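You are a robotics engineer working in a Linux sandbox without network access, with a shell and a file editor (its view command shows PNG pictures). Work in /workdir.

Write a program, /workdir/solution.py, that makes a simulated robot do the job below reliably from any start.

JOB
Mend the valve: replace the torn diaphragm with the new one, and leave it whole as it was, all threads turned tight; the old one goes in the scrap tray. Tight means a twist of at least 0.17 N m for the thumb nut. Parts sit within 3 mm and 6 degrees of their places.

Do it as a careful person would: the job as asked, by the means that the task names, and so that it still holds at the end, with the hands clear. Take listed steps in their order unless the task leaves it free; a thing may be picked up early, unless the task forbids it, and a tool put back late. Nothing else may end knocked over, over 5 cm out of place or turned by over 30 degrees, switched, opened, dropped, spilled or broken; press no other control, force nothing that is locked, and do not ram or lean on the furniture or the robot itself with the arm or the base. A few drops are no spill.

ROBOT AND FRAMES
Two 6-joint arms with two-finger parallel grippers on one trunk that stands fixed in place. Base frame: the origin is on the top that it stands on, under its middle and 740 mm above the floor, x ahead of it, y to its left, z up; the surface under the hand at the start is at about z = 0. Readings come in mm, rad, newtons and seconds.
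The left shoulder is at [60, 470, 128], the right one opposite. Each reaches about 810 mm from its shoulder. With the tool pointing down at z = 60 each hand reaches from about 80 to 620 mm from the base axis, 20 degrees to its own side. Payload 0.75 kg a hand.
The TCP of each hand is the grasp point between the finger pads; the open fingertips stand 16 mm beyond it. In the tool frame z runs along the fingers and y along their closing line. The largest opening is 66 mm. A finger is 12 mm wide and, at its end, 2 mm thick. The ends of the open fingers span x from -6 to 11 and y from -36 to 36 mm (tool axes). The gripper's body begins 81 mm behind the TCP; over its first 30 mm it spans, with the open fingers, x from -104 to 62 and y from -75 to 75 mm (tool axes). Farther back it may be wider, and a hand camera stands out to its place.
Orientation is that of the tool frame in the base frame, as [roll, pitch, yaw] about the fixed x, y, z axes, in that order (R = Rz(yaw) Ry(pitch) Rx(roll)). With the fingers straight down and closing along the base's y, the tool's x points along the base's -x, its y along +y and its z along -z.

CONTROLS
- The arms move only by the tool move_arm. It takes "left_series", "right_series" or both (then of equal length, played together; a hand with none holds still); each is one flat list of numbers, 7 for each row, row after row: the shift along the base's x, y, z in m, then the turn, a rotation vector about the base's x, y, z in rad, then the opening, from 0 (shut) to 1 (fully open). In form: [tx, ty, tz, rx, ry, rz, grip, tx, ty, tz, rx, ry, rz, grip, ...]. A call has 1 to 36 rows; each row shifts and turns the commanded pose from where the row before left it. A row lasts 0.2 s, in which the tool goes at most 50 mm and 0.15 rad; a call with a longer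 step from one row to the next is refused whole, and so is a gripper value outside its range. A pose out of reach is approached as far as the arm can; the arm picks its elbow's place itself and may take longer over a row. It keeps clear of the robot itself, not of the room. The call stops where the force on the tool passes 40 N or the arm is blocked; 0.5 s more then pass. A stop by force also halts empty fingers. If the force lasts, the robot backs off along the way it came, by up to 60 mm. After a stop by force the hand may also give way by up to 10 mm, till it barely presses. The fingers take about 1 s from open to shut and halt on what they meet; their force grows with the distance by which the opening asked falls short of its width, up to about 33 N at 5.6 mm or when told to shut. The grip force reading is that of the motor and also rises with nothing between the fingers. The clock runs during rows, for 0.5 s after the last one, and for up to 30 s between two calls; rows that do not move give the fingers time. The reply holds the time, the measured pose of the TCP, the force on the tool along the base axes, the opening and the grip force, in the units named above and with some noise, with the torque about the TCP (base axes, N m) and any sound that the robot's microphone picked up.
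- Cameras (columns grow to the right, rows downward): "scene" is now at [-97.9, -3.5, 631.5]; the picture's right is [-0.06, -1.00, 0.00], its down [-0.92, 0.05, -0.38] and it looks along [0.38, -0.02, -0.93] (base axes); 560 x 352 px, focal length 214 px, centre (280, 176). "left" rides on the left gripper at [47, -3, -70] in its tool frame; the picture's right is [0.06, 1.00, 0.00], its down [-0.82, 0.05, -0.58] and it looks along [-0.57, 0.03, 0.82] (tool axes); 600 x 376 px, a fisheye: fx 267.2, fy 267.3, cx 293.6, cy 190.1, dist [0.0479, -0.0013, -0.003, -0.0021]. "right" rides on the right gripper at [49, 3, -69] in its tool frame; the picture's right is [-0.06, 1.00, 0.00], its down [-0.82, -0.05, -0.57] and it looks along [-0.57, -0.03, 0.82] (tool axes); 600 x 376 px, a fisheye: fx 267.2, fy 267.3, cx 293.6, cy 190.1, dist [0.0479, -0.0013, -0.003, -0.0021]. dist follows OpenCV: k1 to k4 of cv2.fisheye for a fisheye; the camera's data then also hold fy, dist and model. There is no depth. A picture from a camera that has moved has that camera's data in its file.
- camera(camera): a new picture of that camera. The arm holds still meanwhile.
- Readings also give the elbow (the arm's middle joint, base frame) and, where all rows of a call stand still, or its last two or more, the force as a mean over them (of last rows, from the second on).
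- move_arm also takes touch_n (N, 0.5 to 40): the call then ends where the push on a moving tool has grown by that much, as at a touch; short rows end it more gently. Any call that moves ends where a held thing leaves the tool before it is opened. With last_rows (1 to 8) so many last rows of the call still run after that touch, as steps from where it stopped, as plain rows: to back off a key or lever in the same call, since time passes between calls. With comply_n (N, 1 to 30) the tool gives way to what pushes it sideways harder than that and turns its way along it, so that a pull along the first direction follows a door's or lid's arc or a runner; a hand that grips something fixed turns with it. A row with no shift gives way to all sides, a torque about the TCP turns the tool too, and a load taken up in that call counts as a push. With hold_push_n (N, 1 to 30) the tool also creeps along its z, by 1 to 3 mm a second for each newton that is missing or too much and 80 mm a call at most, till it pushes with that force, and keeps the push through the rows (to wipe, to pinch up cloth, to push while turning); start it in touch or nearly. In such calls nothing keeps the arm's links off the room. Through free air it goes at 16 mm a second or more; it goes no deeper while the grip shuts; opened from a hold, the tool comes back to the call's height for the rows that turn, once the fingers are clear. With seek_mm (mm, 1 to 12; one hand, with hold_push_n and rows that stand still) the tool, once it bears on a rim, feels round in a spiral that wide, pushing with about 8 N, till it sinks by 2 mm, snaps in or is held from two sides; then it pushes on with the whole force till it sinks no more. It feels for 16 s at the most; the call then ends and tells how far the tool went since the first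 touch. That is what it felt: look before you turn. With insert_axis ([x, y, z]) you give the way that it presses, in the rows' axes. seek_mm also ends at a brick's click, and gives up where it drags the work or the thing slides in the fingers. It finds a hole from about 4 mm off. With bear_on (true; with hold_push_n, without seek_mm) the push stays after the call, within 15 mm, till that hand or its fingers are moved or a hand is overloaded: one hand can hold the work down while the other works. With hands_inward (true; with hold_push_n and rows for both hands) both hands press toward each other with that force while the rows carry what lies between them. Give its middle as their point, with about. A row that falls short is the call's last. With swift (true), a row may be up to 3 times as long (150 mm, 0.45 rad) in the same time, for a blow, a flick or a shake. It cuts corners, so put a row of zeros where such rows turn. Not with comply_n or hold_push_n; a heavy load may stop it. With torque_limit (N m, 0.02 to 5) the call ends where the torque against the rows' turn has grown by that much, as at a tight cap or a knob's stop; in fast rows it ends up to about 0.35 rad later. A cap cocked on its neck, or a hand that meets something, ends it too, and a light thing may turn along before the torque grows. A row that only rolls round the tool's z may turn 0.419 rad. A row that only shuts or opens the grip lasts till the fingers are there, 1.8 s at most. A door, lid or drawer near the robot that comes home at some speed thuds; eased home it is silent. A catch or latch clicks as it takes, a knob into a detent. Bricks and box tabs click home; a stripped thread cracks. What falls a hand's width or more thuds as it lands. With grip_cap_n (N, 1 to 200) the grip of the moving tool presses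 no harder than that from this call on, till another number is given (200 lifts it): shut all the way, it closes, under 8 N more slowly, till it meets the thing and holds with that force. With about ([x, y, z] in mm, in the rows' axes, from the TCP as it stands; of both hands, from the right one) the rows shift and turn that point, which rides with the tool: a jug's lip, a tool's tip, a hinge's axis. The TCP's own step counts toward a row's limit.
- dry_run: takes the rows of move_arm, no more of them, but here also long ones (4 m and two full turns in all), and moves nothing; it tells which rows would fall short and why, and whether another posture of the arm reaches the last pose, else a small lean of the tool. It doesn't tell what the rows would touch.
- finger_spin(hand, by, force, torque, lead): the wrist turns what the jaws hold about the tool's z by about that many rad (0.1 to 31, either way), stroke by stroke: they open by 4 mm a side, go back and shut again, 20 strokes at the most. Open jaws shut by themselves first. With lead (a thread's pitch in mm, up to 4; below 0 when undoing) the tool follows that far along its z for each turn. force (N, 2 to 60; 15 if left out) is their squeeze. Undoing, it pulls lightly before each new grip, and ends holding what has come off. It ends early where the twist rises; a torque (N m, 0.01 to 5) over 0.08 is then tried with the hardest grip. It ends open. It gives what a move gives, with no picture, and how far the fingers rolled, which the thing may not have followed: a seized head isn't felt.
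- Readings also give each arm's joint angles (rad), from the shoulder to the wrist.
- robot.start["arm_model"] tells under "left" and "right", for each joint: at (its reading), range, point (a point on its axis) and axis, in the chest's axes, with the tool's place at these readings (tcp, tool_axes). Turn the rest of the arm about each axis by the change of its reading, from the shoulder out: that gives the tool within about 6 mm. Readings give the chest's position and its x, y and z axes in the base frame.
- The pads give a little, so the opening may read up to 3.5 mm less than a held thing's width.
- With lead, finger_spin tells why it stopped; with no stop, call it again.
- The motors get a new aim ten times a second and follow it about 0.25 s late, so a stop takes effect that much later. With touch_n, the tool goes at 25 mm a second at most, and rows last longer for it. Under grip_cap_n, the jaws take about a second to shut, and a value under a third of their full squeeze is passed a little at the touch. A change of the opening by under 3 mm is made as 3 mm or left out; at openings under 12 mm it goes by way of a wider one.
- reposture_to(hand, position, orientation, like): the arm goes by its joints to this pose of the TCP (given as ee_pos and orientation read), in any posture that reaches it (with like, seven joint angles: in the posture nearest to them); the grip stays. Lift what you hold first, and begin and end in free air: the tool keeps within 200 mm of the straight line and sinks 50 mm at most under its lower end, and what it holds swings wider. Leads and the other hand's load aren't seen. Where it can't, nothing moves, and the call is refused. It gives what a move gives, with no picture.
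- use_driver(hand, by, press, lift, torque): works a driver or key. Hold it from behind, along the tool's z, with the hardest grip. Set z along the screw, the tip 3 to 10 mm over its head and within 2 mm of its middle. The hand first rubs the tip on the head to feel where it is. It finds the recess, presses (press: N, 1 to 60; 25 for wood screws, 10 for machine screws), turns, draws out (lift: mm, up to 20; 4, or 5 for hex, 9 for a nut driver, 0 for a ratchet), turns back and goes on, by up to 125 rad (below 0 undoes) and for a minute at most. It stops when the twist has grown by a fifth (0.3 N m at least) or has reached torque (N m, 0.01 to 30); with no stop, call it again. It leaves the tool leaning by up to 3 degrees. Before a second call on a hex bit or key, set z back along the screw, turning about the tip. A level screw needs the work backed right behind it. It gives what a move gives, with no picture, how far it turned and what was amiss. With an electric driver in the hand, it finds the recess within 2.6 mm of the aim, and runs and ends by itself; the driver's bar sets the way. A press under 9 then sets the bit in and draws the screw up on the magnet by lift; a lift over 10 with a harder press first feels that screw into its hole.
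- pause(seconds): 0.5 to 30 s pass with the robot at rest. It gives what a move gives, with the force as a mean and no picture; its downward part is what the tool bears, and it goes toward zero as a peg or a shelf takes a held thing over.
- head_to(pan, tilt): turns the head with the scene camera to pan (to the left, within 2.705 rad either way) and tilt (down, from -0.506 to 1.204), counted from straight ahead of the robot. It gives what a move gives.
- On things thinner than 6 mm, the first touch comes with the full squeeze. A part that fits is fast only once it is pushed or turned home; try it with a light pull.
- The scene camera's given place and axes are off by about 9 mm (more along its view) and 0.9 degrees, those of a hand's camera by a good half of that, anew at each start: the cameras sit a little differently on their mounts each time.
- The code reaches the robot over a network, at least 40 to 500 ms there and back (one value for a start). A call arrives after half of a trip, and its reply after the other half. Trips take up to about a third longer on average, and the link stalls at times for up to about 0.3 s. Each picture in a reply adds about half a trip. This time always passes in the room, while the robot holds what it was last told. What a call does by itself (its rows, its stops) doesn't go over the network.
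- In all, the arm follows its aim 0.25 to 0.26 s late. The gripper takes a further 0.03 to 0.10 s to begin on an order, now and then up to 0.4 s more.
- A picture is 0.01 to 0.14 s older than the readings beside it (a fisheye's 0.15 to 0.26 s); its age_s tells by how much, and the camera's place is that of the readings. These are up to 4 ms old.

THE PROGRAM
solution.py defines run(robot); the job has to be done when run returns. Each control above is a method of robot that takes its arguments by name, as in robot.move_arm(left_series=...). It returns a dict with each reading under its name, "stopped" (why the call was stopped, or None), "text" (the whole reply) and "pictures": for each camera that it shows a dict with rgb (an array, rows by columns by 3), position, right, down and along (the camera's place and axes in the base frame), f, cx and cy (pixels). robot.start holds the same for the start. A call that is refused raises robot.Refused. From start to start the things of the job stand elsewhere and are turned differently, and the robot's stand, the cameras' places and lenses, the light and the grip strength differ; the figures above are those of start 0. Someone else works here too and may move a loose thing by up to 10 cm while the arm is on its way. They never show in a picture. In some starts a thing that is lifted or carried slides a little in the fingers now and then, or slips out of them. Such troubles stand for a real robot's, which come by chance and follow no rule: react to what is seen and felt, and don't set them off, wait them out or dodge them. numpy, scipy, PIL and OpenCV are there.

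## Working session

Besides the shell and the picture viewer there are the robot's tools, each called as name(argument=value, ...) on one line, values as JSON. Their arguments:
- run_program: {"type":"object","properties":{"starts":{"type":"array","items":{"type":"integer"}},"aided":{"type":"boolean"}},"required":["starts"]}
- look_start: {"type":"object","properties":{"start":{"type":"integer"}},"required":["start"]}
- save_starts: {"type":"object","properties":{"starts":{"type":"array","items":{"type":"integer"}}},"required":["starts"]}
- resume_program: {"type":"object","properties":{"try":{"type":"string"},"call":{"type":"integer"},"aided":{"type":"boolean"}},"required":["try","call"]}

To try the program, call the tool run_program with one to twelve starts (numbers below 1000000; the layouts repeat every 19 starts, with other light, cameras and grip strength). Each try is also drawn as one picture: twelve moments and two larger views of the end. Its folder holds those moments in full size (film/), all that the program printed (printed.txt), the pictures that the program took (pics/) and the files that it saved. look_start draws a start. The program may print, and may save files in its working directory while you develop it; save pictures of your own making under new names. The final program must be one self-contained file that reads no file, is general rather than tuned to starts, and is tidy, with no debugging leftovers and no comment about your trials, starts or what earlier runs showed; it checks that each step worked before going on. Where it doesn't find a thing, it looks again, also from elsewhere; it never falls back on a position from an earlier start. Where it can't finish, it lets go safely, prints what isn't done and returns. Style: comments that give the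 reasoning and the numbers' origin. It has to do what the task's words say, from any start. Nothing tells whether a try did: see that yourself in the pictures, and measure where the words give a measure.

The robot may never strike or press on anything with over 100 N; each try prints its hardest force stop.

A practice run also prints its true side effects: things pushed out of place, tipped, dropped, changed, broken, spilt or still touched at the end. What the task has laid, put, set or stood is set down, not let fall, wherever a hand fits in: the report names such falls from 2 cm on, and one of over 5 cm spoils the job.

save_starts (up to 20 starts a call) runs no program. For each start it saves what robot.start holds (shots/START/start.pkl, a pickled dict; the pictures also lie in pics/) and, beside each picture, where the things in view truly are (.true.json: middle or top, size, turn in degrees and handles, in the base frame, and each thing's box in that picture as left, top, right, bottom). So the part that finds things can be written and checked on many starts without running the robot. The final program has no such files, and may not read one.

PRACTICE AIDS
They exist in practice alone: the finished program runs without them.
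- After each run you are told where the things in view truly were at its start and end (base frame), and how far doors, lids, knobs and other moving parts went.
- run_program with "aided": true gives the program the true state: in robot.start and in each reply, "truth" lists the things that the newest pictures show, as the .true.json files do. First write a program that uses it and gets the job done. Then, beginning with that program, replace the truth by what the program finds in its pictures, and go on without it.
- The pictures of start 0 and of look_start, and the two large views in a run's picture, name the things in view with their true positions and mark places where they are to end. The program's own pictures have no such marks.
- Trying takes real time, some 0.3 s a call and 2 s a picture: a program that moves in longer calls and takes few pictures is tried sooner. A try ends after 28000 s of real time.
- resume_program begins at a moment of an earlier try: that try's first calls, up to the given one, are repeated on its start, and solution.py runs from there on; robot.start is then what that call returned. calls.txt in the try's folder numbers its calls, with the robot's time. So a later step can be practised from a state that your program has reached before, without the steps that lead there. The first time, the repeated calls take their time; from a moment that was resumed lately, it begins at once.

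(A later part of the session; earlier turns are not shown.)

View /workdir/m.png

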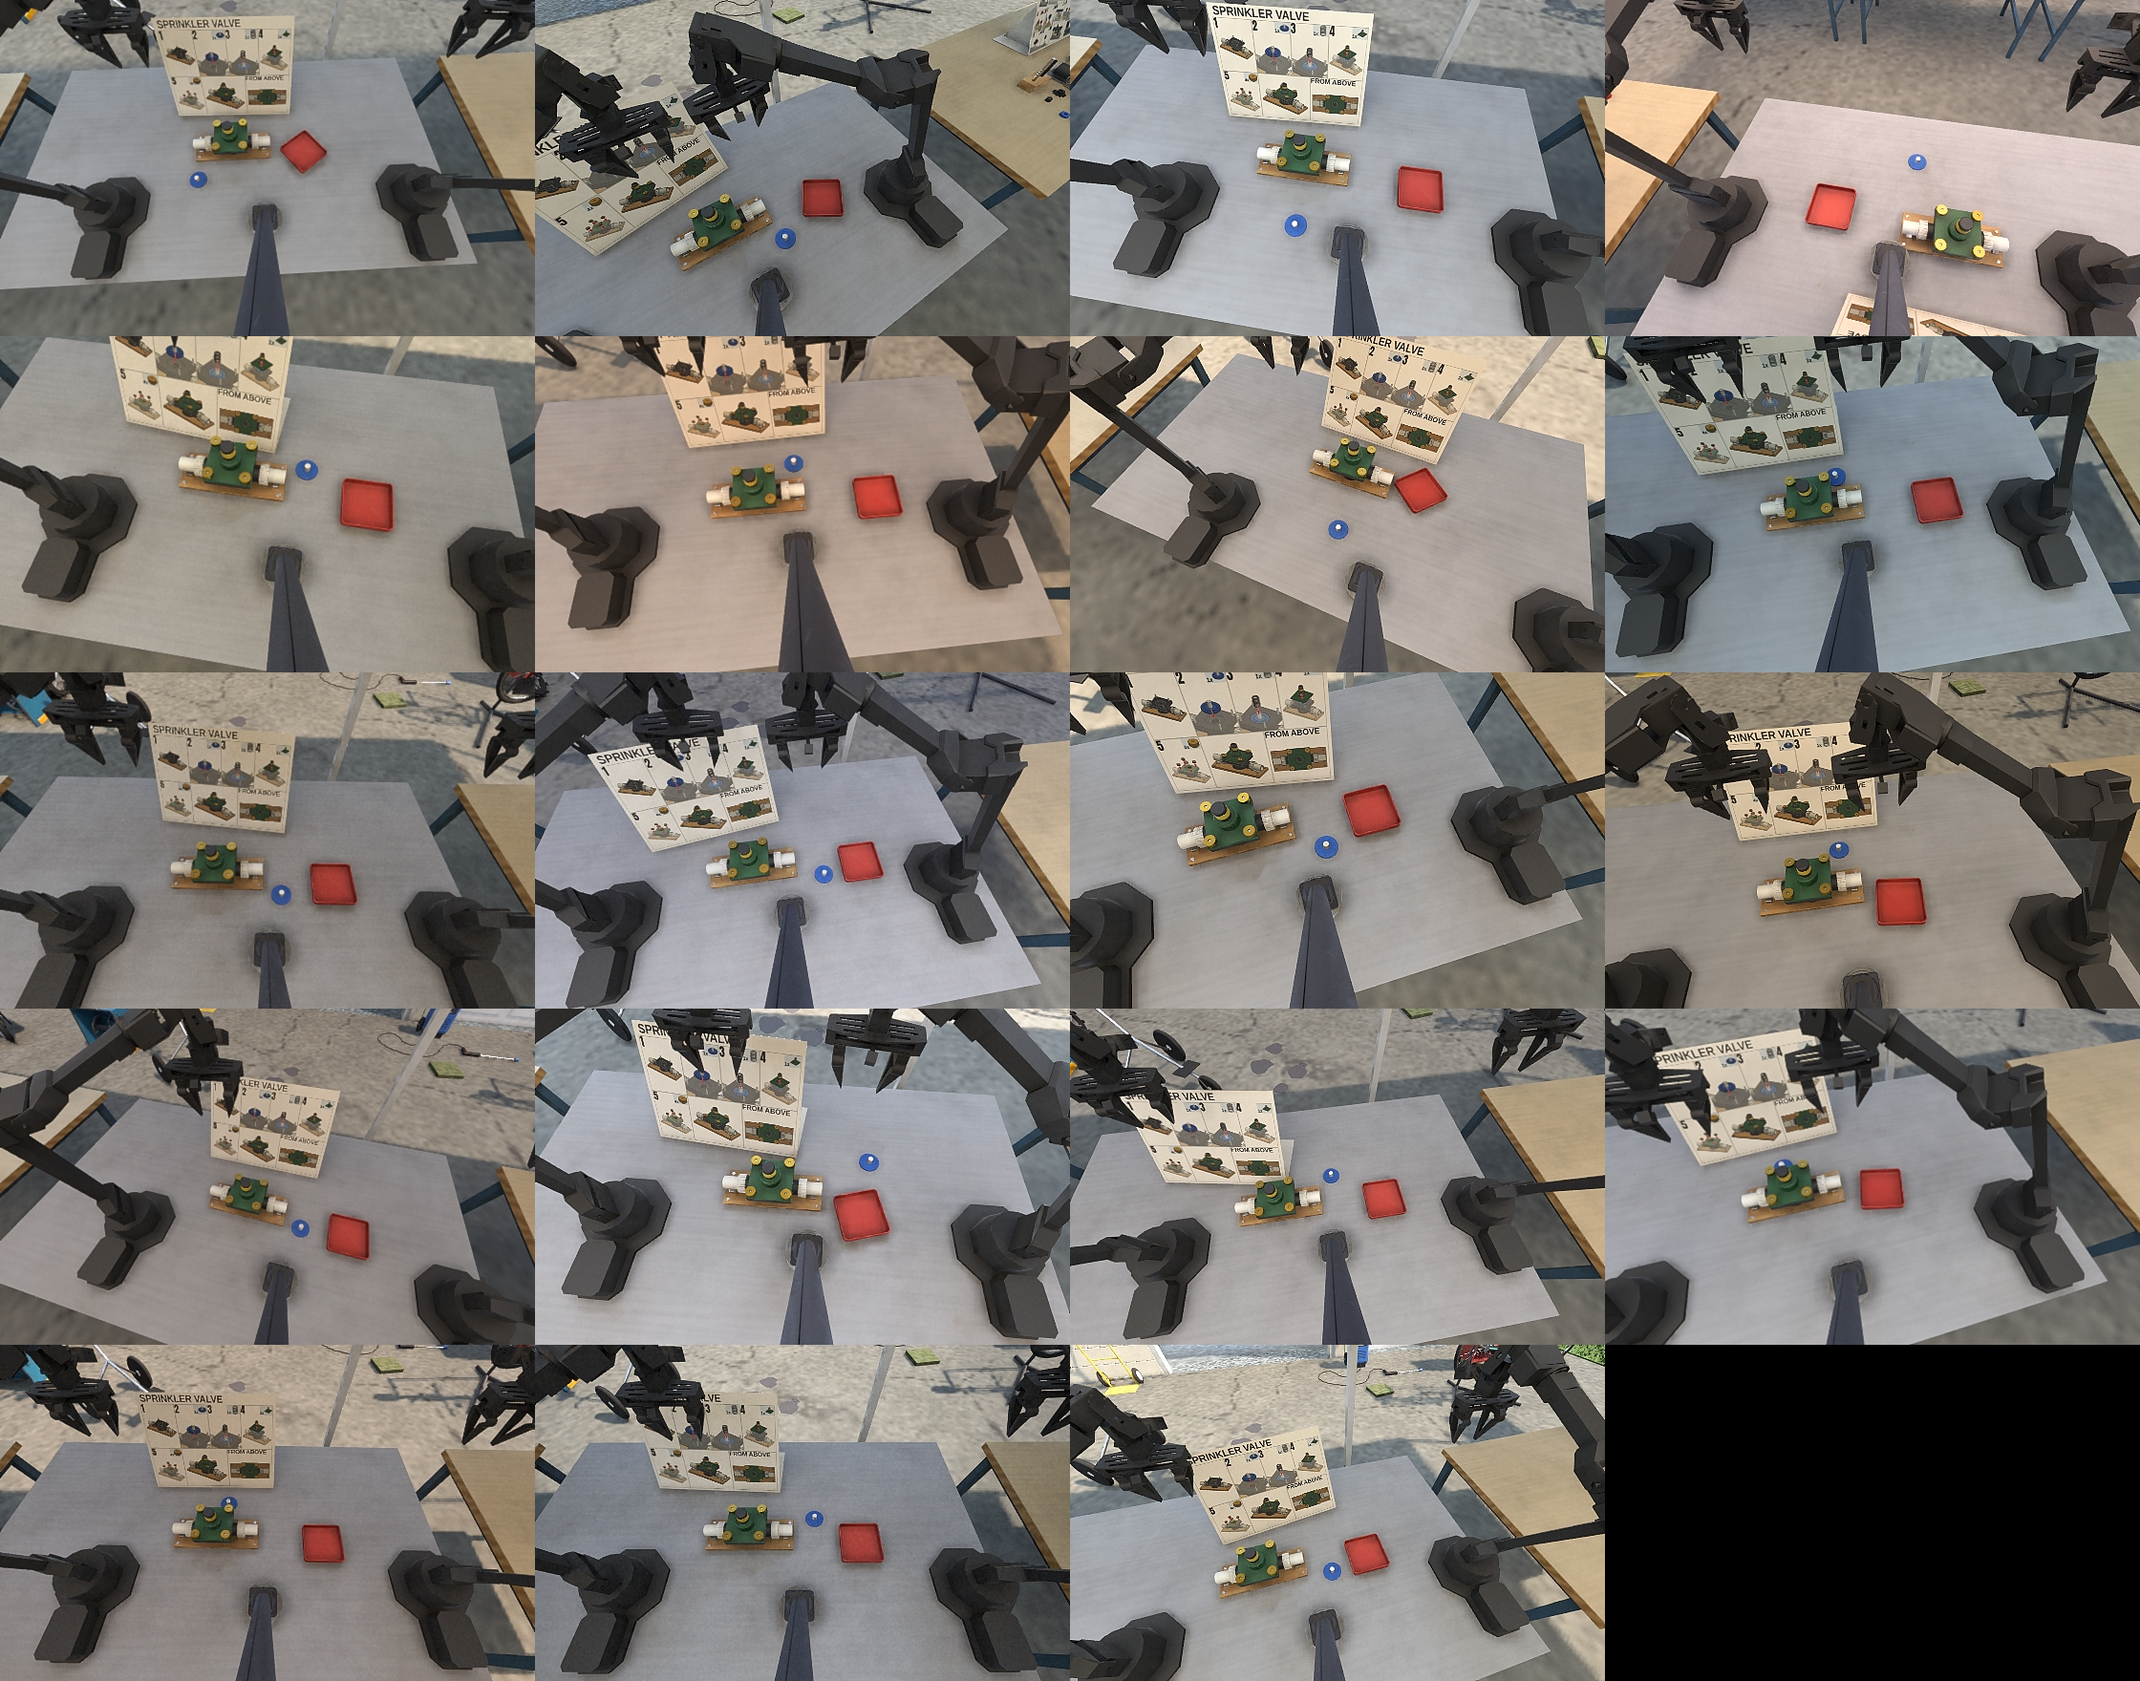

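```bash
mkdir -p /workdir/dev; cd /workdir; cat > dev/base0.py <<'EOF'
import numpy as np, cv2, pickle, os, time
from scipy.spatial.transform import Rotation as Rot
def rpy(o): return Rot.from_euler('xyz', o).as_matrix()
def rv(v): return Rot.from_rotvec(v).as_matrix()
def log(R): return Rot.from_matrix(R).as_rotvec()
DOWN=np.diag([-1.,1.,-1.])
def down(yaw,tilt=0): return rv([0,0,yaw])@rv([0,-tilt,0])@DOWN
np.set_printoptions(precision=2,suppress=True,linewidth=200)
LOG=[]
class Arm:
    def __init__(s,robot,side):
        s.r=robot; s.side=side; s.last=robot.start
        s.p=np.array(s.last[side+'_ee_pos'],float); s.R=rpy(s.last[side+'_orientation']); s.g=s.last[side+'_width']/66
    def rd(s,k): return np.array(s.last[s.side+'_'+k])
    def show(s,tag=''):
        print(tag,'t',s.last['t'],'cmd',s.p,'pos',s.rd('ee_pos'),'dR',np.degrees(log(rpy(s.rd('orientation'))@s.R.T)),'F',s.rd('wrist_force'),'T',s.rd('wrist_torque'),'w',s.rd('width'),s.rd('grasp_force'),'q',s.rd('joint angles'),s.last['stopped'])
    def go(s,p=None,R=None,g=None,step=40,still=0,**kw):
        p=s.p if p is None else np.array(p,float); R=s.R if R is None else R; g=s.g if g is None else g
        d=p-s.p; w=log(R@s.R.T)
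        n=int(max(1,np.ceil(np.linalg.norm(d)/step),np.ceil(np.linalg.norm(w)/0.14)))
        rows=[list(d/n/1000)+list(w/n)+[g]]*n+[[0]*6+[g]]*still
        for i in range(0,len(rows),36):
            s.last=s.r.move_arm(**{s.side+'_series':[float(x) for r in rows[i:i+36] for x in r]},**kw)
        s.p=p;s.R=R;s.g=g
        LOG.append(('go',s.side,p.copy(),R.copy(),g,s.last))
        return s.last
    def pic(s,cam=None):
        r=s.r.camera(camera=cam or s.side)
        LOG.append(('pic',s.side,s.p.copy(),s.R.copy(),s.g,r))
        return r
def save(): pickle.dump(LOG,open('log.pkl','wb'))
EOF
cat dev/base0.py > solution.py; cat >> solution.py <<'EOF'
def run(robot):
    print(os.getcwd(), os.listdir('.'))
    L=Arm(robot,'left')
    r=L.go([250,200,300],down(0,0.0))
    print(r.keys(), r['pictures'].keys()); print(r['text'])
    L.show()
    for p,t in [([330,200,260],0.5),([330,20,260],0.5),([400,210,220],0.5),([400,130,220],0.5),([400,50,220],0.5),([400,-30,220],0.5),([380,-20,140],0.35),([380,100,160],0.2),([380,220,140],0.35),([300,200,220],0)]:
        L.go(p,down(0,t),still=2); L.show(); r=L.pic()
    print(r.keys()); print(r['text']); print(r['truth'])
    for p,y,t in [([200,100,220],0,0),([160,100,140],0,0.3),([160,100,190],0,0),([200,200,190],-1,0),([218,142,130],-0.78,0)]:
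        L.go(p,down(y,t),still=2); L.show(); r=L.pic()
    save()
EOF
```

```text
(no output)
```

run_program(starts=[0], aided=true)

```text
start 0: the program ran to its end; ended at 29 s after 31 calls; force stops 0; side effects: none; picture: runs/002_start0/film.png
truly, at the start (base frame, mm): new diaphragm middle [143.0, 216.0, 12.0], turned 10.0 degrees; valve bonnet middle [260.0, 100.0, 106.0], turned -90.0 degrees; thumb nut middle [218.0, 142.0, 85.0], turned -90.0 degrees; thumb nut middle [302.0, 142.0, 85.0], turned -90.0 degrees; thumb nut middle [218.0, 58.0, 85.0], turned -90.0 degrees; thumb nut middle [302.0, 58.0, 85.0], turned -90.0 degrees; scrap tray top [227.0, -143.0, 4.0], turned -54.0 degrees; leaflet middle [495.0, 97.0, 133.0], turned -92.0 degrees
truly, at the end (base frame, mm): new diaphragm middle [143.0, 216.0, 12.0], turned 10.0 degrees; valve bonnet middle [260.0, 100.0, 106.0], turned -90.0 degrees; thumb nut middle [218.0, 142.0, 85.0], turned -90.0 degrees; thumb nut middle [302.0, 142.0, 85.0], turned -90.0 degrees; thumb nut middle [218.0, 58.0, 85.0], turned -90.0 degrees; thumb nut middle [302.0, 58.0, 85.0], turned -90.0 degrees; scrap tray top [227.0, -143.0, 4.0], turned -54.0 degrees; leaflet middle [495.0, 97.0, 133.0], turned -92.0 degrees; scrap tray middle [227.0, -143.0, 11.0], turned -54.0 degrees
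0.94] None
 t 17.3 cmd [380. 220. 140.] pos [377.3 232.4 134.4] dR [0.68 0.46 0.04] F [ 1.9 -3.2 -0.3] T [0.05 0.09 0.05] w 66.0 0.1 q [ 0.76  0.02  0.    1.91 -0.29  0.99  0.89] None
 t 18.9 cmd [300. 200. 220.] pos [299.7 213.6 212.5] dR [ 0.89  0.11 -0.09] F [ 0.1 -0.2 -1.9] T [-0.02 -0.08 -0.03] w 66.0 0.1 q [ 0.82 -0.02  0.    1.65 -0.01  1.53  0.82] None
dict_keys(['stopped', 'text', 'taken', 'truth', 'pictures'])
taken
[{'name': 'new diaphragm', 'centre': [143.0, 216.0, 12.0], 'size': [58.0, 58.0, 24.0], 'yaw': 10.0, 'tilt': 0, 'foot_top_z': [0.0, 24.0]}, {'name': 'valve bonnet', 'centre': [260.0, 100.0, 106.0], 'size': [108.0, 108.0, 72.0], 'yaw': -90.0, 'tilt': 0, 'foot_top_z': [70.0, 142.0]}, {'name': 'thumb nut', 'centre': [218.0, 142.0, 85.0], 'size': [25.0, 25.0, 15.0], 'yaw': -90.0, 'tilt': 0, 'foot_top_z': [78.0, 93.0]}, {'name': 'thumb nut', 'centre': [302.0, 142.0, 85.0], 'size': [25.0, 25.0, 15.0], 'yaw': -90.0, 'tilt': 0, 'foot_top_z': [78.0, 93.0]}, {'name': 'thumb nut', 'centre': [218.0, 58.0, 85.0], 'size': [25.0, 25.0, 15.0], 'yaw': -90.0, 'tilt': 0, 'foot_top_z': [78.0, 93.0]}, {'name': 'thumb nut', 'centre': [302.0, 58.0, 85.0], 'size': [25.0, 25.0, 15.0], 'yaw': -90.0, 'tilt': 0, 'foot_top_z': [78.0, 93.0]}, {'name': 'scrap tray', 'top': [227.0, -143.0, 4.0], 'size': [104.0, 104.0], 'yaw': -54.0}, {'name': 'leaflet', 'centre': [495.0, 97.0, 133.0], 'size': [420.0, 193.0, 265.0], 'yaw': -92.0, 'tilt': 0, 'foot_top_z': [0.0, 265.0]}, {'name': 'scrap tray', 'centre': [227.0, -143.0, 11.0], 'size': [120.0, 120.0, 22.0], 'yaw': -54.0, 'tilt': 0, 'foot_top_z': [0.0, 22.0]}]
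 t 20.8 cmd [200. 100. 220.] pos [198.  114.8 218.7] dR [ 0.38 -0.52 -0.2 ] F [-0.7  2.4 -0.4] T [-0.1   0.01  0.  ] w 66.0 0.0 q [ 1.21  0.07  0.    1.51 -0.01  1.56  1.2 ] None
 t 22.5 cmd [160. 100. 140.] pos [159.2 115.1 137.3] dR [ 0.63 -0.29 -0.29] F [ 0.5 -2.7  1.1] T [0.09 0.02 0.05] w 66.0 0.0 q [ 1.46  0.05  0.    1.85 -0.32  1.24  1.56] None
 t 24.1 cmd [160. 100. 190.] pos [158.4 114.7 182. ] dR [ 1.06 -0.69 -0.08] F [-1.2 -0.3 -1.3] T [-0.03 -0.02  0.  ] w 66.0 0.0 q [ 1.31  0.05  0.    1.67 -0.02  1.44  1.31] None
 t 26.8 cmd [200. 200. 190.] pos [198.6 213.4 188.7] dR [ 0.26  0.55 -0.09] F [ 0.7 -1.8  0.6] T [0.09 0.01 0.  ] w 66.0 0.0 q [ 1.07 -0.21  0.    1.93  0.01  1.43  0.07] None
 t 28.5 cmd [218. 142. 130.] pos [216.4 160.7 129.7] dR [ 0.22  0.51 -0.03] F [-0.9  1.7 -0.7] T [0.07 0.04 0.  ] w 66.0 0.1 q [1.1  0.02 0.   1.89 0.01 1.25 0.32] None
```

```bash
cd /workdir; ls . runs/002_start0 runs/002_start0/pics; head -c 3500 runs/002_start0/printed.txt; head -5 runs/002_start0/calls.txt | cut -c1-300
```

```text
.:
dev
m.png
pics
runs
shots
solution.py
start0

runs/002_start0:
calls.txt
film
film.png
log.pkl
pics
printed.txt
solution.py

runs/002_start0/pics:
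000_left.json
000_left.png
000_right.json
000_right.png
000_scene.json
000_scene.png
003_left.json
003_left.png
006_left.json
006_left.png
008_left.json
008_left.png
010_left.json
010_left.png
013_left.json
013_left.png
015_left.json
015_left.png
017_left.json
017_left.png
020_left.json
020_left.png
022_left.json
022_left.png
024_left.json
024_left.png
027_left.json
027_left.png
029_left.json
029_left.png
031_left.json
031_left.png
034_left.json
034_left.png
036_left.json
036_left.png
/workdir/runs/002_start0 ['.link', 'solution.py', 'printed.txt', 'pics']
dict_keys(['stopped', 'text', 't', 'left_ee_pos', 'left_orientation', 'left_wrist_force', 'left_wrist_torque', 'left_width', 'left_grasp_force', 'left_joint angles', 'left_elbow', 'right_ee_pos', 'right_orientation', 'right_wrist_force', 'right_wrist_torque', 'right_width', 'right_grasp_force', 'right_joint angles', 'right_elbow', "left joints allow a turn about the tool's z of", 'chest position', 'chest axes', 'head pan, tilt', 'truth', 'pictures']) dict_keys([])
t: 1.4
left_ee_pos: [248.9, 199.7, 300.4]
left_orientation: [3.14, 0.003, 3.137]
left_wrist_force: [-0.8, 2.5, -1.6]
left_wrist_torque: [-0.08, -0.07, -0.02]
left_width: 66.0
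left_grasp_force: 0.1
left_joint angles: [0.963, -0.072, 0.0, 1.41, -0.003, 1.803, 0.956]
left_elbow: [82.2, 439.0, 431.9]
right_ee_pos: [300.7, -470.3, 324.7]
right_orientation: [-3.138, -0.012, -3.138]
right_wrist_force: [0.2, -0.3, -0.3]
right_wrist_torque: [-0.02, -0.05, 0.01]
right_width: 66.0
right_grasp_force: 0.1
right_joint angles: [0.002, -0.333, 0.0, 1.588, -0.003, 1.901, -0.003]
right_elbow: [18.1, -469.9, 431.1]
left joints allow a turn about the tool's z of: [4.014, -2.094]
chest position: [-0.1, -0.0, 128.0]
chest axes: [[1.0, 0.0, 0.0], [0.0, 1.0, 0.0], [0.0, 0.0, 1.0]]
head pan, tilt: [-0.056, 1.182]
 t 1.4 cmd [250. 200. 300.] pos [248.9 199.7 300.4] dR [ 0.09 -0.17 -0.26] F [-0.8  2.5 -1.6] T [-0.08 -0.07 -0.02] w 66.0 0.1 q [ 0.96 -0.07  0.    1.41 -0.    1.8   0.96] None
 t 3.1 cmd [330. 200. 260.] pos [331.8 199.1 255.7] dR [1.04 0.22 0.07] F [ 2.  -2.2  1.3] T [0.07 0.04 0.05] w 66.0 0.0 q [ 1.   -0.11  0.    1.68 -0.43  1.32  1.05] None
 t 5.2 cmd [330.  20. 260.] pos [328.8  20.2 257.1] dR [ 0.53 -0.23 -0.09] F [-2.1  4.2 -2.7] T [-0.08  0.   -0.03] w 66.0 0.1 q [ 1.21  0.47  0.    0.88 -0.47  1.6   1.14] None
 t 7.5 cmd [400. 210. 220.] pos [399.  209.1 213.4] dR [ 1.04  0.34 -0.04] F [ 1.6 -1.4  0.8] T [0.06 0.01 0.03] w 66.0 0.1 q [ 0.82  0.01  0.    1.69 -0.41  1.14  0.93] None
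 t 8.9 cmd [400. 130. 220.] pos [397.3 131.8 216.6] dR [ 0.53 -0.06 -0.32] F [-1.8  2.3 -1.8] T [-0.1  -0.01 -0.04] w 66.0 0.1 q [ 0.95  0.2   0.    1.44 -0.43  1.24  1.03] None
 t 10.4 cmd [400.  50. 220.] pos [398.4  50.8 215.5] dR [ 0.63 -0.06 -0.38] F [-2.1  3.  -1.4] T [-0.09 -0.02 -0.05] w 66.0 0.1 q [ 1.05  0.46  0.    1.05 -0.44  1.4   1.06] None
 t 11.9 cmd [400. -30. 220.] pos [399.5 -18.5 217. ] dR [ 0.08 -0.46 -0.22] F [0.1 0.3 0.9] T [-0.02 -0.02 -0.02] w 66.0 0.0 q [ 1.11  0.9   0.    0.24 -0.46  1.74  0.97] None
 t 13.6 cmd [380. -20. 140.] pos [377.1  -6.1 120.2] dR [ 2.08  0.44 -0.37] F [ 2.8 -3.8  0.3] T [ 0.1  -0.02  0.04] w 66.0 0.0 q [ 1.09  0.72  0.    0.86 -0.32  1.43  1.11] None
 t 15.4 cmd [380. 100. 160.] pos [379.7 113.9 147.7] dR [ 1.38  0.22 -0.1 ] F [ 3.1 -2.8  0.8] T [0.09 0.05 0.04] w 66.0 0.1 q [ 0.91  0.36  0.    1.36 -0.17  1.32  0.94] None
 t 17.3 cmd [380. 220. 140.] pos [377.3 232.4 134.4] dR [0.68 0.46 0.04] F [ 1.9 -3.2 -0.3] T [0.05 0.09 0.05] w 66.0 0.1 q [ 0.76  0.02  0.    1.91 -0.29  0.99  0.89] None
 t 18.9 cmd [300. 200. 220.] pos [299.7 213.6 212.5] dR [ 0.89  0.11 -0.09] F [ 0.1 -0.2 -1.9] T [-0.02 -0.08 -0.03] w 66.0 0.1 q [ 0.82 -0.02  0.    1.65 -0.01  1.53  0.82] None
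dict_keys(['stopped', 'text', 'taken', 'truth', 'pictures'])
taken
[{'name': 'new diaphragm', 'centre': [143.0, 216.0, 12.0], 'size': [58.0, 58.0, 24.0], 'yaw': 10.0, 'tilt': 0, 'foot_top_z': [0.0, 24.0]}, {'name': 1 1.4 s move_arm
2 3.1 s move_arm
3 3.2 s camera
4 5.2 s move_arm
5 5.3 s camera
```

```bash
cd /workdir; cat > dev/mont.py <<'EOF'
import sys,cv2,numpy as np,glob
# usage: mont.py out cols scale rot files...
out,cols,sc,rot=sys.argv[1],int(sys.argv[2]),float(sys.argv[3]),int(sys.argv[4])
ims=[]
for f in sys.argv[5:]:
    im=cv2.imread(f)
    if rot: im=im[::-1,::-1].copy()
    im=cv2.resize(im,(int(600*sc),int(376*sc)),interpolation=cv2.INTER_CUBIC if sc>1 else cv2.INTER_AREA)
    cv2.putText(im,f.split('/')[-1][:-4],(3,14),0,0.5,(0,255,255),1)
    ims.append(im)
while len(ims)%cols: ims.append(ims[0]*0)
cv2.imwrite(out,np.vstack([np.hstack(ims[i:i+cols]) for i in range(0,len(ims),cols)]))
EOF
cd runs/002_start0/pics; python3 ../../../dev/mont.py /workdir/m.png 3 1.1 1 003_left.png 008_left.png 010_left.png 013_left.png 015_left.png 017_left.png 020_left.png 022_left.png 024_left.png;  python3 ../../../dev/mont.py /workdir/m2.png 2 1.5 1 029_left.png 031_left.png 034_left.png 036_left.png
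```

```text
(no output)
```

View /workdir/m.png

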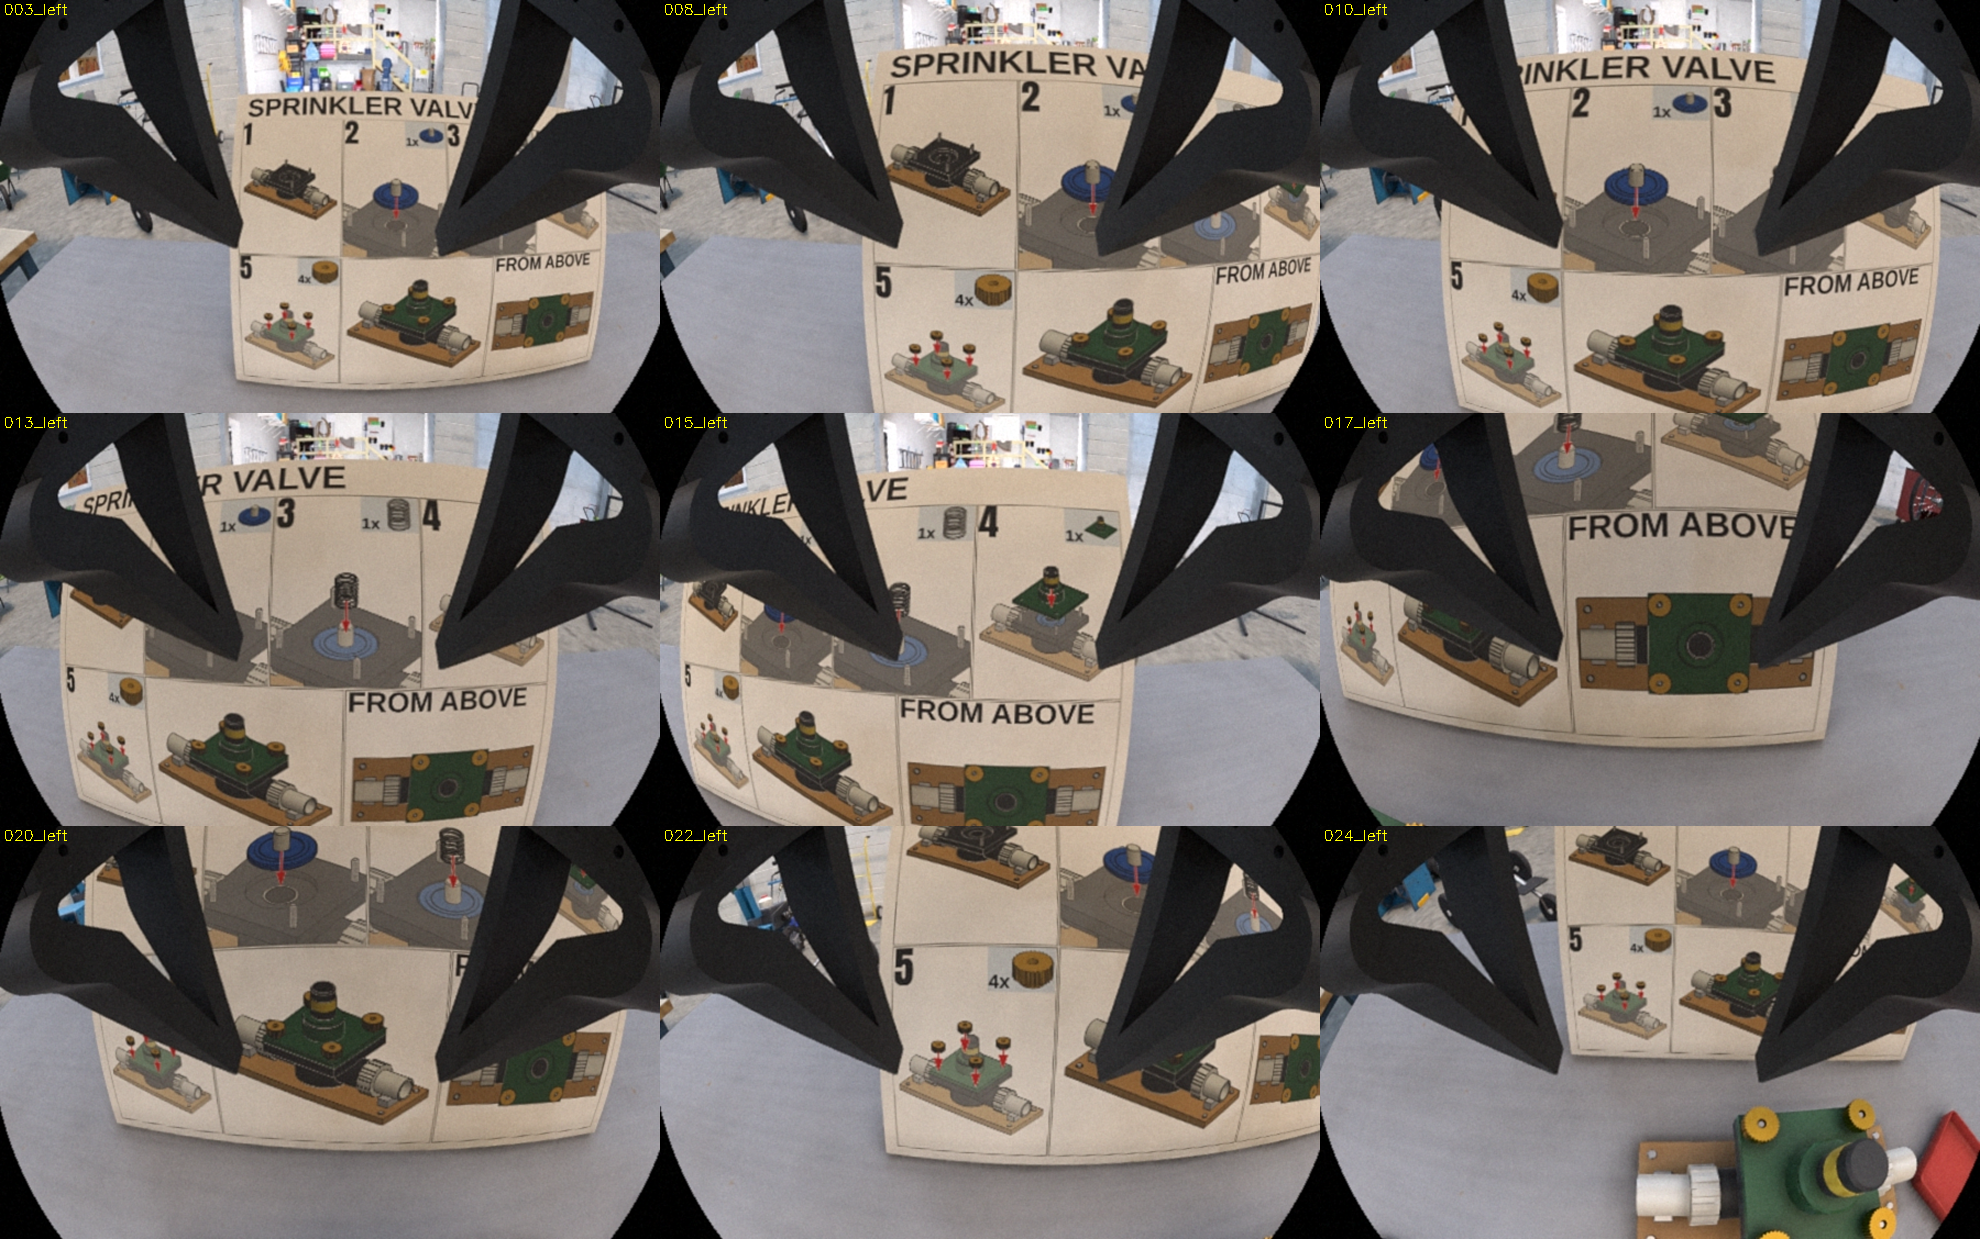

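View /workdir/m2.png

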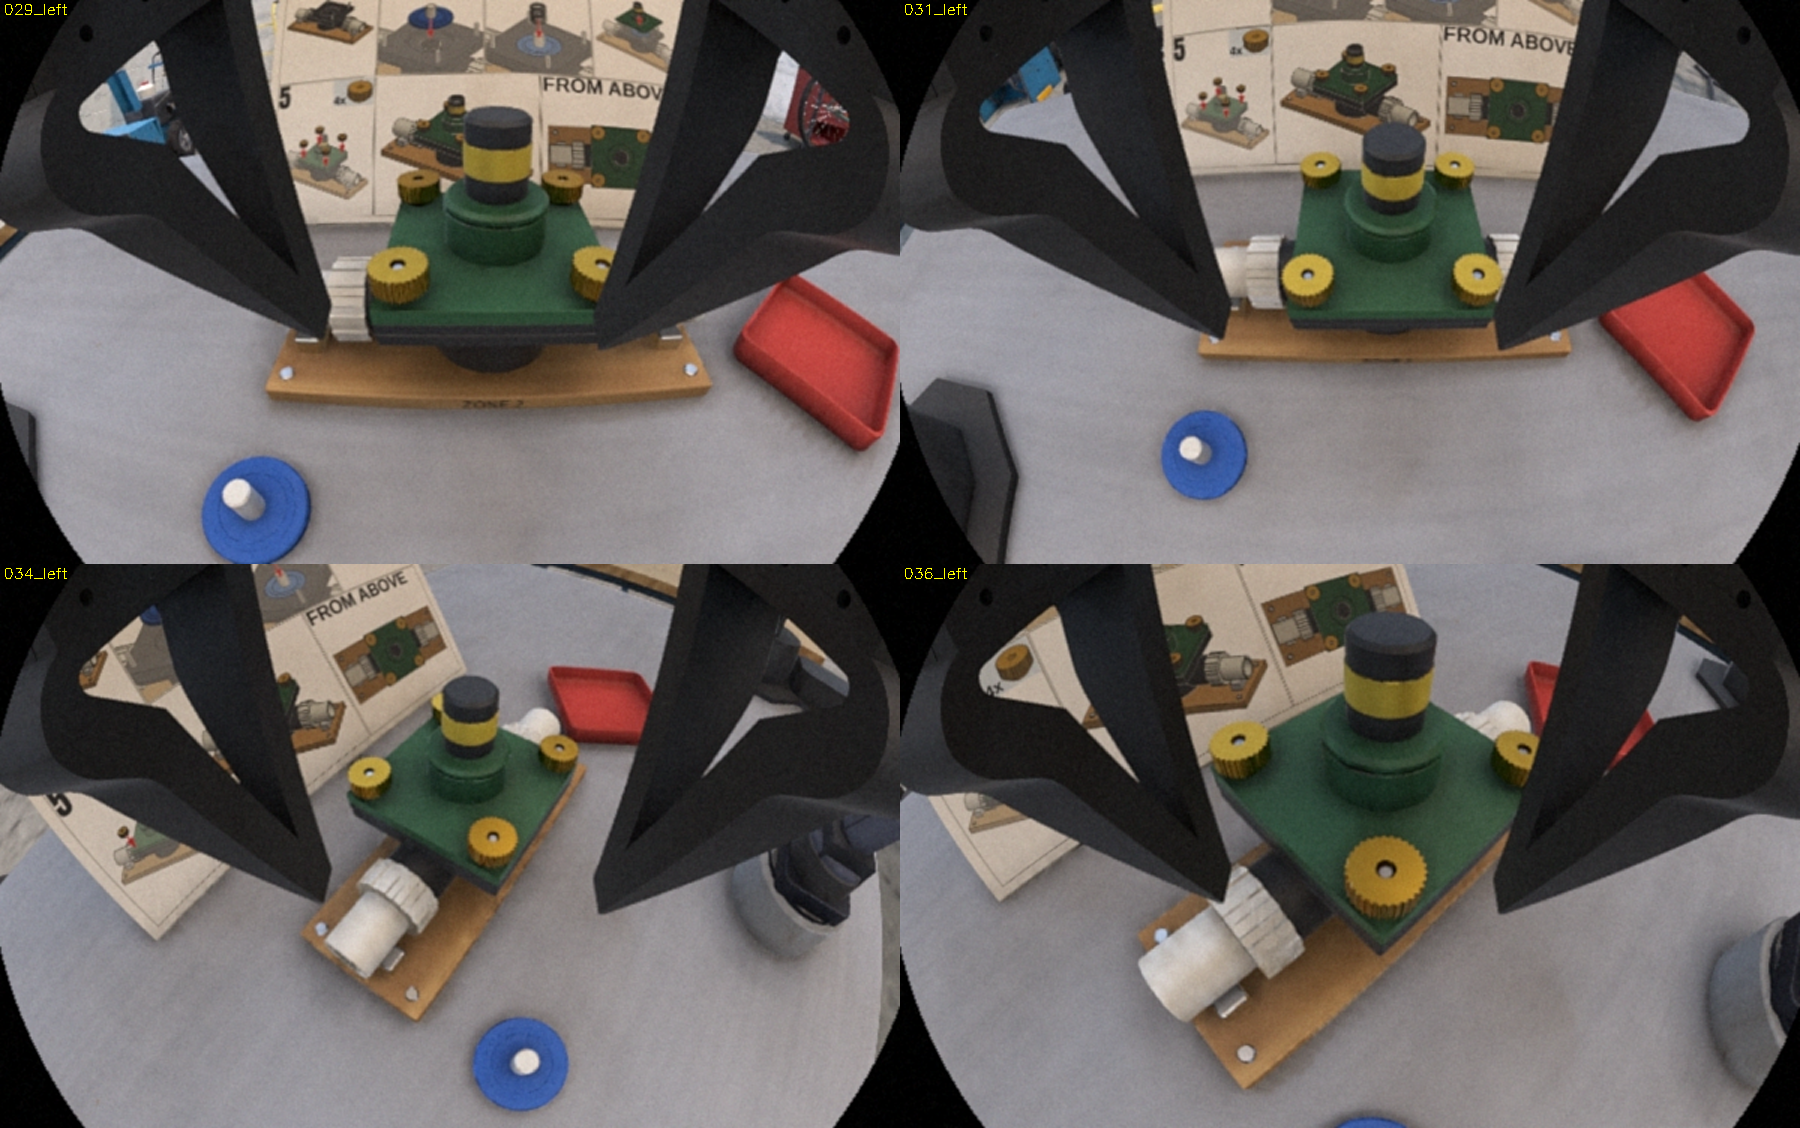

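```bash
cd /workdir; cat dev/base0.py > solution.py; cat >> solution.py <<'EOF'
def run(robot):
    L=Arm(robot,'left'); Rr=Arm(robot,'right')
    L.go([250,330,250],down(0,0.0))
    L.go([250,330,60],down(0,-0.3))
    for g in [1,0.7,0.4,0.2,0]:
        L.go(g=g,still=3); L.pic()
    L.go([250,330,250],down(0,0.0),g=1)
    L.go([250,20,280],down(0,0.0))
    Rr.go([250,-200,330],down(1.57,0.9),still=2); Rr.pic()
    L.go(R=down(-1.57),still=2); Rr.pic()
    L.go(g=0.38,still=4); Rr.pic()
    Rr.go([300,-470,320],down(0,0))
    c=np.array([260,100,0.])
    for y in [-3.0,-2.4,-1.8,-1.2,-0.6,0,0.6,1.2]:
        L.go(c+[-70*np.cos(y),-70*np.sin(y),190],down(y),still=2); L.pic()
    L.go([218,142,190],down(0.3))
    for y in [0.3,-0.2,-0.78,-1.3,-1.8,-1.3,-0.78]:
        L.go([218,142,140],down(y),still=2); L.pic()
    for ax in range(3):
        for d in [1]*6+[-1]*12+[1]*6:
            p=L.p.copy(); p[ax]+=d*1.5
            L.go(p); L.show(); L.pic()
    save()
    print('-'*1500)
EOF
```

```text
(no output)
```

run_program(starts=[0], aided=true)

```text
start 0: the program ran to its end; ended at 123 s after 196 calls; force stops 0; side effects: none; picture: runs/003_start0/film.png
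truly, at the start (base frame, mm): new diaphragm middle [143.0, 216.0, 12.0], turned 10.0 degrees; valve bonnet middle [260.0, 100.0, 106.0], turned -90.0 degrees; thumb nut middle [218.0, 142.0, 85.0], turned -90.0 degrees; thumb nut middle [302.0, 142.0, 85.0], turned -90.0 degrees; thumb nut middle [218.0, 58.0, 85.0], turned -90.0 degrees; thumb nut middle [302.0, 58.0, 85.0], turned -90.0 degrees; scrap tray top [227.0, -143.0, 4.0], turned -54.0 degrees; leaflet middle [495.0, 97.0, 133.0], turned -92.0 degrees
truly, at the end (base frame, mm): new diaphragm middle [143.0, 216.0, 12.0], turned 10.0 degrees; valve bonnet middle [260.0, 100.0, 106.0], turned -90.0 degrees; thumb nut middle [218.0, 142.0, 85.0], turned -90.0 degrees; thumb nut middle [218.0, 58.0, 85.0], turned -90.0 degrees; thumb nut middle [302.0, 58.0, 85.0], turned -90.0 degrees; scrap tray top [227.0, -143.0, 4.0], turned -54.0 degrees; leaflet middle [495.0, 97.0, 133.0], turned -92.0 degrees; scrap tray middle [227.0, -143.0, 11.0], turned -54.0 degrees
5 134. ] dR [-0.43  0.02 -0.09] F [-0.2 -0.5  1. ] T [ 0.05  0.06 -0.01] w 24.8 0.2 q [1.12 0.05 0.   1.83 0.   1.26 0.34] None
 t 119.5 cmd [218. 142. 134.] pos [216.8 143.5 133.9] dR [-0.43  0.02 -0.09] F [-0.4  0.5 -0.5] T [-0.1  -0.05 -0.06] w 24.8 0.0 q [1.12 0.05 0.   1.83 0.   1.26 0.34] None
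 t 120.4 cmd [218.  142.  135.5] pos [216.6 143.9 133.9] dR [-0.31 -0.02 -0.09] F [ 0.2  0.9 -0.2] T [-0.07 -0.03 -0.02] w 24.8 0.1 q [1.12 0.05 0.   1.83 0.   1.26 0.34] None
 t 121.3 cmd [218. 142. 137.] pos [216.3 144.8 134.1] dR [ 0.1   0.23 -0.09] F [-0.4 -0.1 -0.9] T [-0.07 -0.04 -0.01] w 24.8 0.1 q [1.12 0.05 0.   1.83 0.   1.27 0.34] None
 t 122.1 cmd [218.  142.  138.5] pos [215.9 145.3 134.2] dR [ 0.26  0.31 -0.09] F [-0.4  0.3 -1.1] T [-0.08 -0.07  0.  ] w 24.8 0.1 q [1.12 0.05 0.   1.82 0.   1.27 0.34] None
 t 123.0 cmd [218. 142. 140.] pos [216.  145.  135.7] dR [ 0.26  0.31 -0.09] F [-1.2  1.  -1.4] T [-0.08 -0.06  0.01] w 24.8 0.2 q [1.12 0.05 0.   1.82 0.   1.28 0.34] None
------------------------------------------------------------------------------------------------------------------------------------------------------------------------------------------------------------------------------------------------------------------------------------------------------------------------------------------------------------------------------------------------------------------------------------------------------------------------------------------------------------------------------------------------------------------------------------------------------------------------------------------------------------------------------------------------------------------------------------------------------------------------------------------------------------------------------------------------------------------------------------------------------------------------------------------------------------------------------------------------------------------------------------------------------------------------------------------------------------------------------------------------------------------------------------------------------------------------------------------------------------------------------------------------------------------------------------------------------------------------------------------------------------------------------------------------------------------------------------------------------------------------------------------------------------
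```

```bash
cd /workdir; python3 - <<'EOF'
import pickle,cv2,numpy as np
L=pickle.load(open('runs/003_start0/log.pkl','rb'))
P=[(e[1],e[5]['pictures'][e[1]]) for e in L if e[0]=='pic']
a=np.hstack([p['rgb'][::-1,::-1] for s,p in P[5:8]])
def br(x): return (255*(x/255.)**0.6).astype(np.uint8)
b=np.hstack([br(P[i][1]['rgb'][::-1,::-1]) for i in (0,2,4)])
cv2.imwrite('m.png',np.vstack([br(a),b])[...,::-1])
np.set_printoptions(precision=1,suppress=True,linewidth=200)
G=[e for e in L if e[0]=='go'][-72:]
for k in range(3):
    print(np.array([e[2][k]-[218,142,140][k] for e in G[k*24:k*24+24]]))
    print(np.array([np.array(e[5]['left_ee_pos'])-[218,142,140] for e in G[k*24:k*24+24]]).T)
EOF
```

```text
[ 1.5  3.   4.5  6.   7.5  9.   7.5  6.   4.5  3.   1.5  0.  -1.5 -3.  -4.5 -6.  -7.5 -9.  -7.5 -6.  -4.5 -3.  -1.5  0. ]
[[-0.6 -0.1  1.1  1.9  2.9  5.1  5.4  5.3  4.3  2.6  2.1 -0.3 -0.8 -2.6 -4.1 -5.8 -7.4 -9.2 -9.2 -9.1 -7.1 -5.6 -4.7 -3.5]
 [ 1.8  2.   2.5  2.8  3.4  2.2  2.4  2.3  2.   1.2  1.   1.5  1.7  2.   2.3  2.3  2.   1.8  1.8  1.8  2.6  3.5  3.3  3.8]
 [-0.2 -0.2  0.6  0.1  0.1  0.4  0.4  0.4  0.6  0.5  0.5 -1.4 -2.5 -3.5 -4.  -4.4 -4.  -4.2 -4.2 -4.2 -4.  -4.1 -3.7 -3.5]]
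[ 1.5  3.   4.5  6.   7.5  9.   7.5  6.   4.5  3.   1.5  0.  -1.5 -3.  -4.5 -6.  -7.5 -9.  -7.5 -6.  -4.5 -3.  -1.5  0. ]
[[-2.6 -2.3 -1.6 -2.2 -1.6 -2.  -2.  -2.  -1.8 -1.4 -1.5 -1.2 -1.  -0.6 -1.4 -0.6 -1.2 -0.8 -1.3 -1.3 -1.1 -1.2 -1.6 -1.7]
 [ 4.1  4.2  4.5  6.5  8.1  9.5  9.5  9.5  9.1  8.2  6.5  4.4  3.8  1.8 -0.6 -1.7 -3.1 -4.6 -5.  -4.9 -4.  -2.2 -1.3  0.8]
 [-3.5 -3.5 -3.5 -3.4 -3.7 -3.6 -3.7 -3.6 -3.2 -1.8 -0.4  0.2 -0.4 -0.4  0.3 -0.2 -0.1 -0.2 -0.1 -0.1 -0.6 -2.5 -3.4 -4. ]]
[ 1.5  3.   4.5  6.   7.5  9.   7.5  6.   4.5  3.   1.5  0.  -1.5 -3.  -4.5 -6.  -7.5 -9.  -7.5 -6.  -4.5 -3.  -1.5  0. ]
[[-2.  -2.  -1.7 -2.1 -2.  -2.  -1.9 -1.9 -1.4 -1.3 -1.2 -1.1 -1.  -1.3 -1.4 -1.1 -1.  -0.9 -1.2 -1.2 -1.4 -1.7 -2.1 -2. ]
 [ 1.   1.2  2.6  3.1  3.   3.1  3.   3.   1.9  1.6  0.8  1.   1.1  1.1  1.1  1.3  1.1  0.9  1.5  1.5  1.9  2.8  3.3  3. ]
 [-3.1 -2.4 -2.1 -1.9 -0.3  1.5  1.8  1.8  2.   1.5  0.8 -0.3 -1.2 -2.3 -3.5 -4.3 -5.4 -5.8 -6.  -6.1 -6.1 -5.9 -5.8 -4.3]]
```

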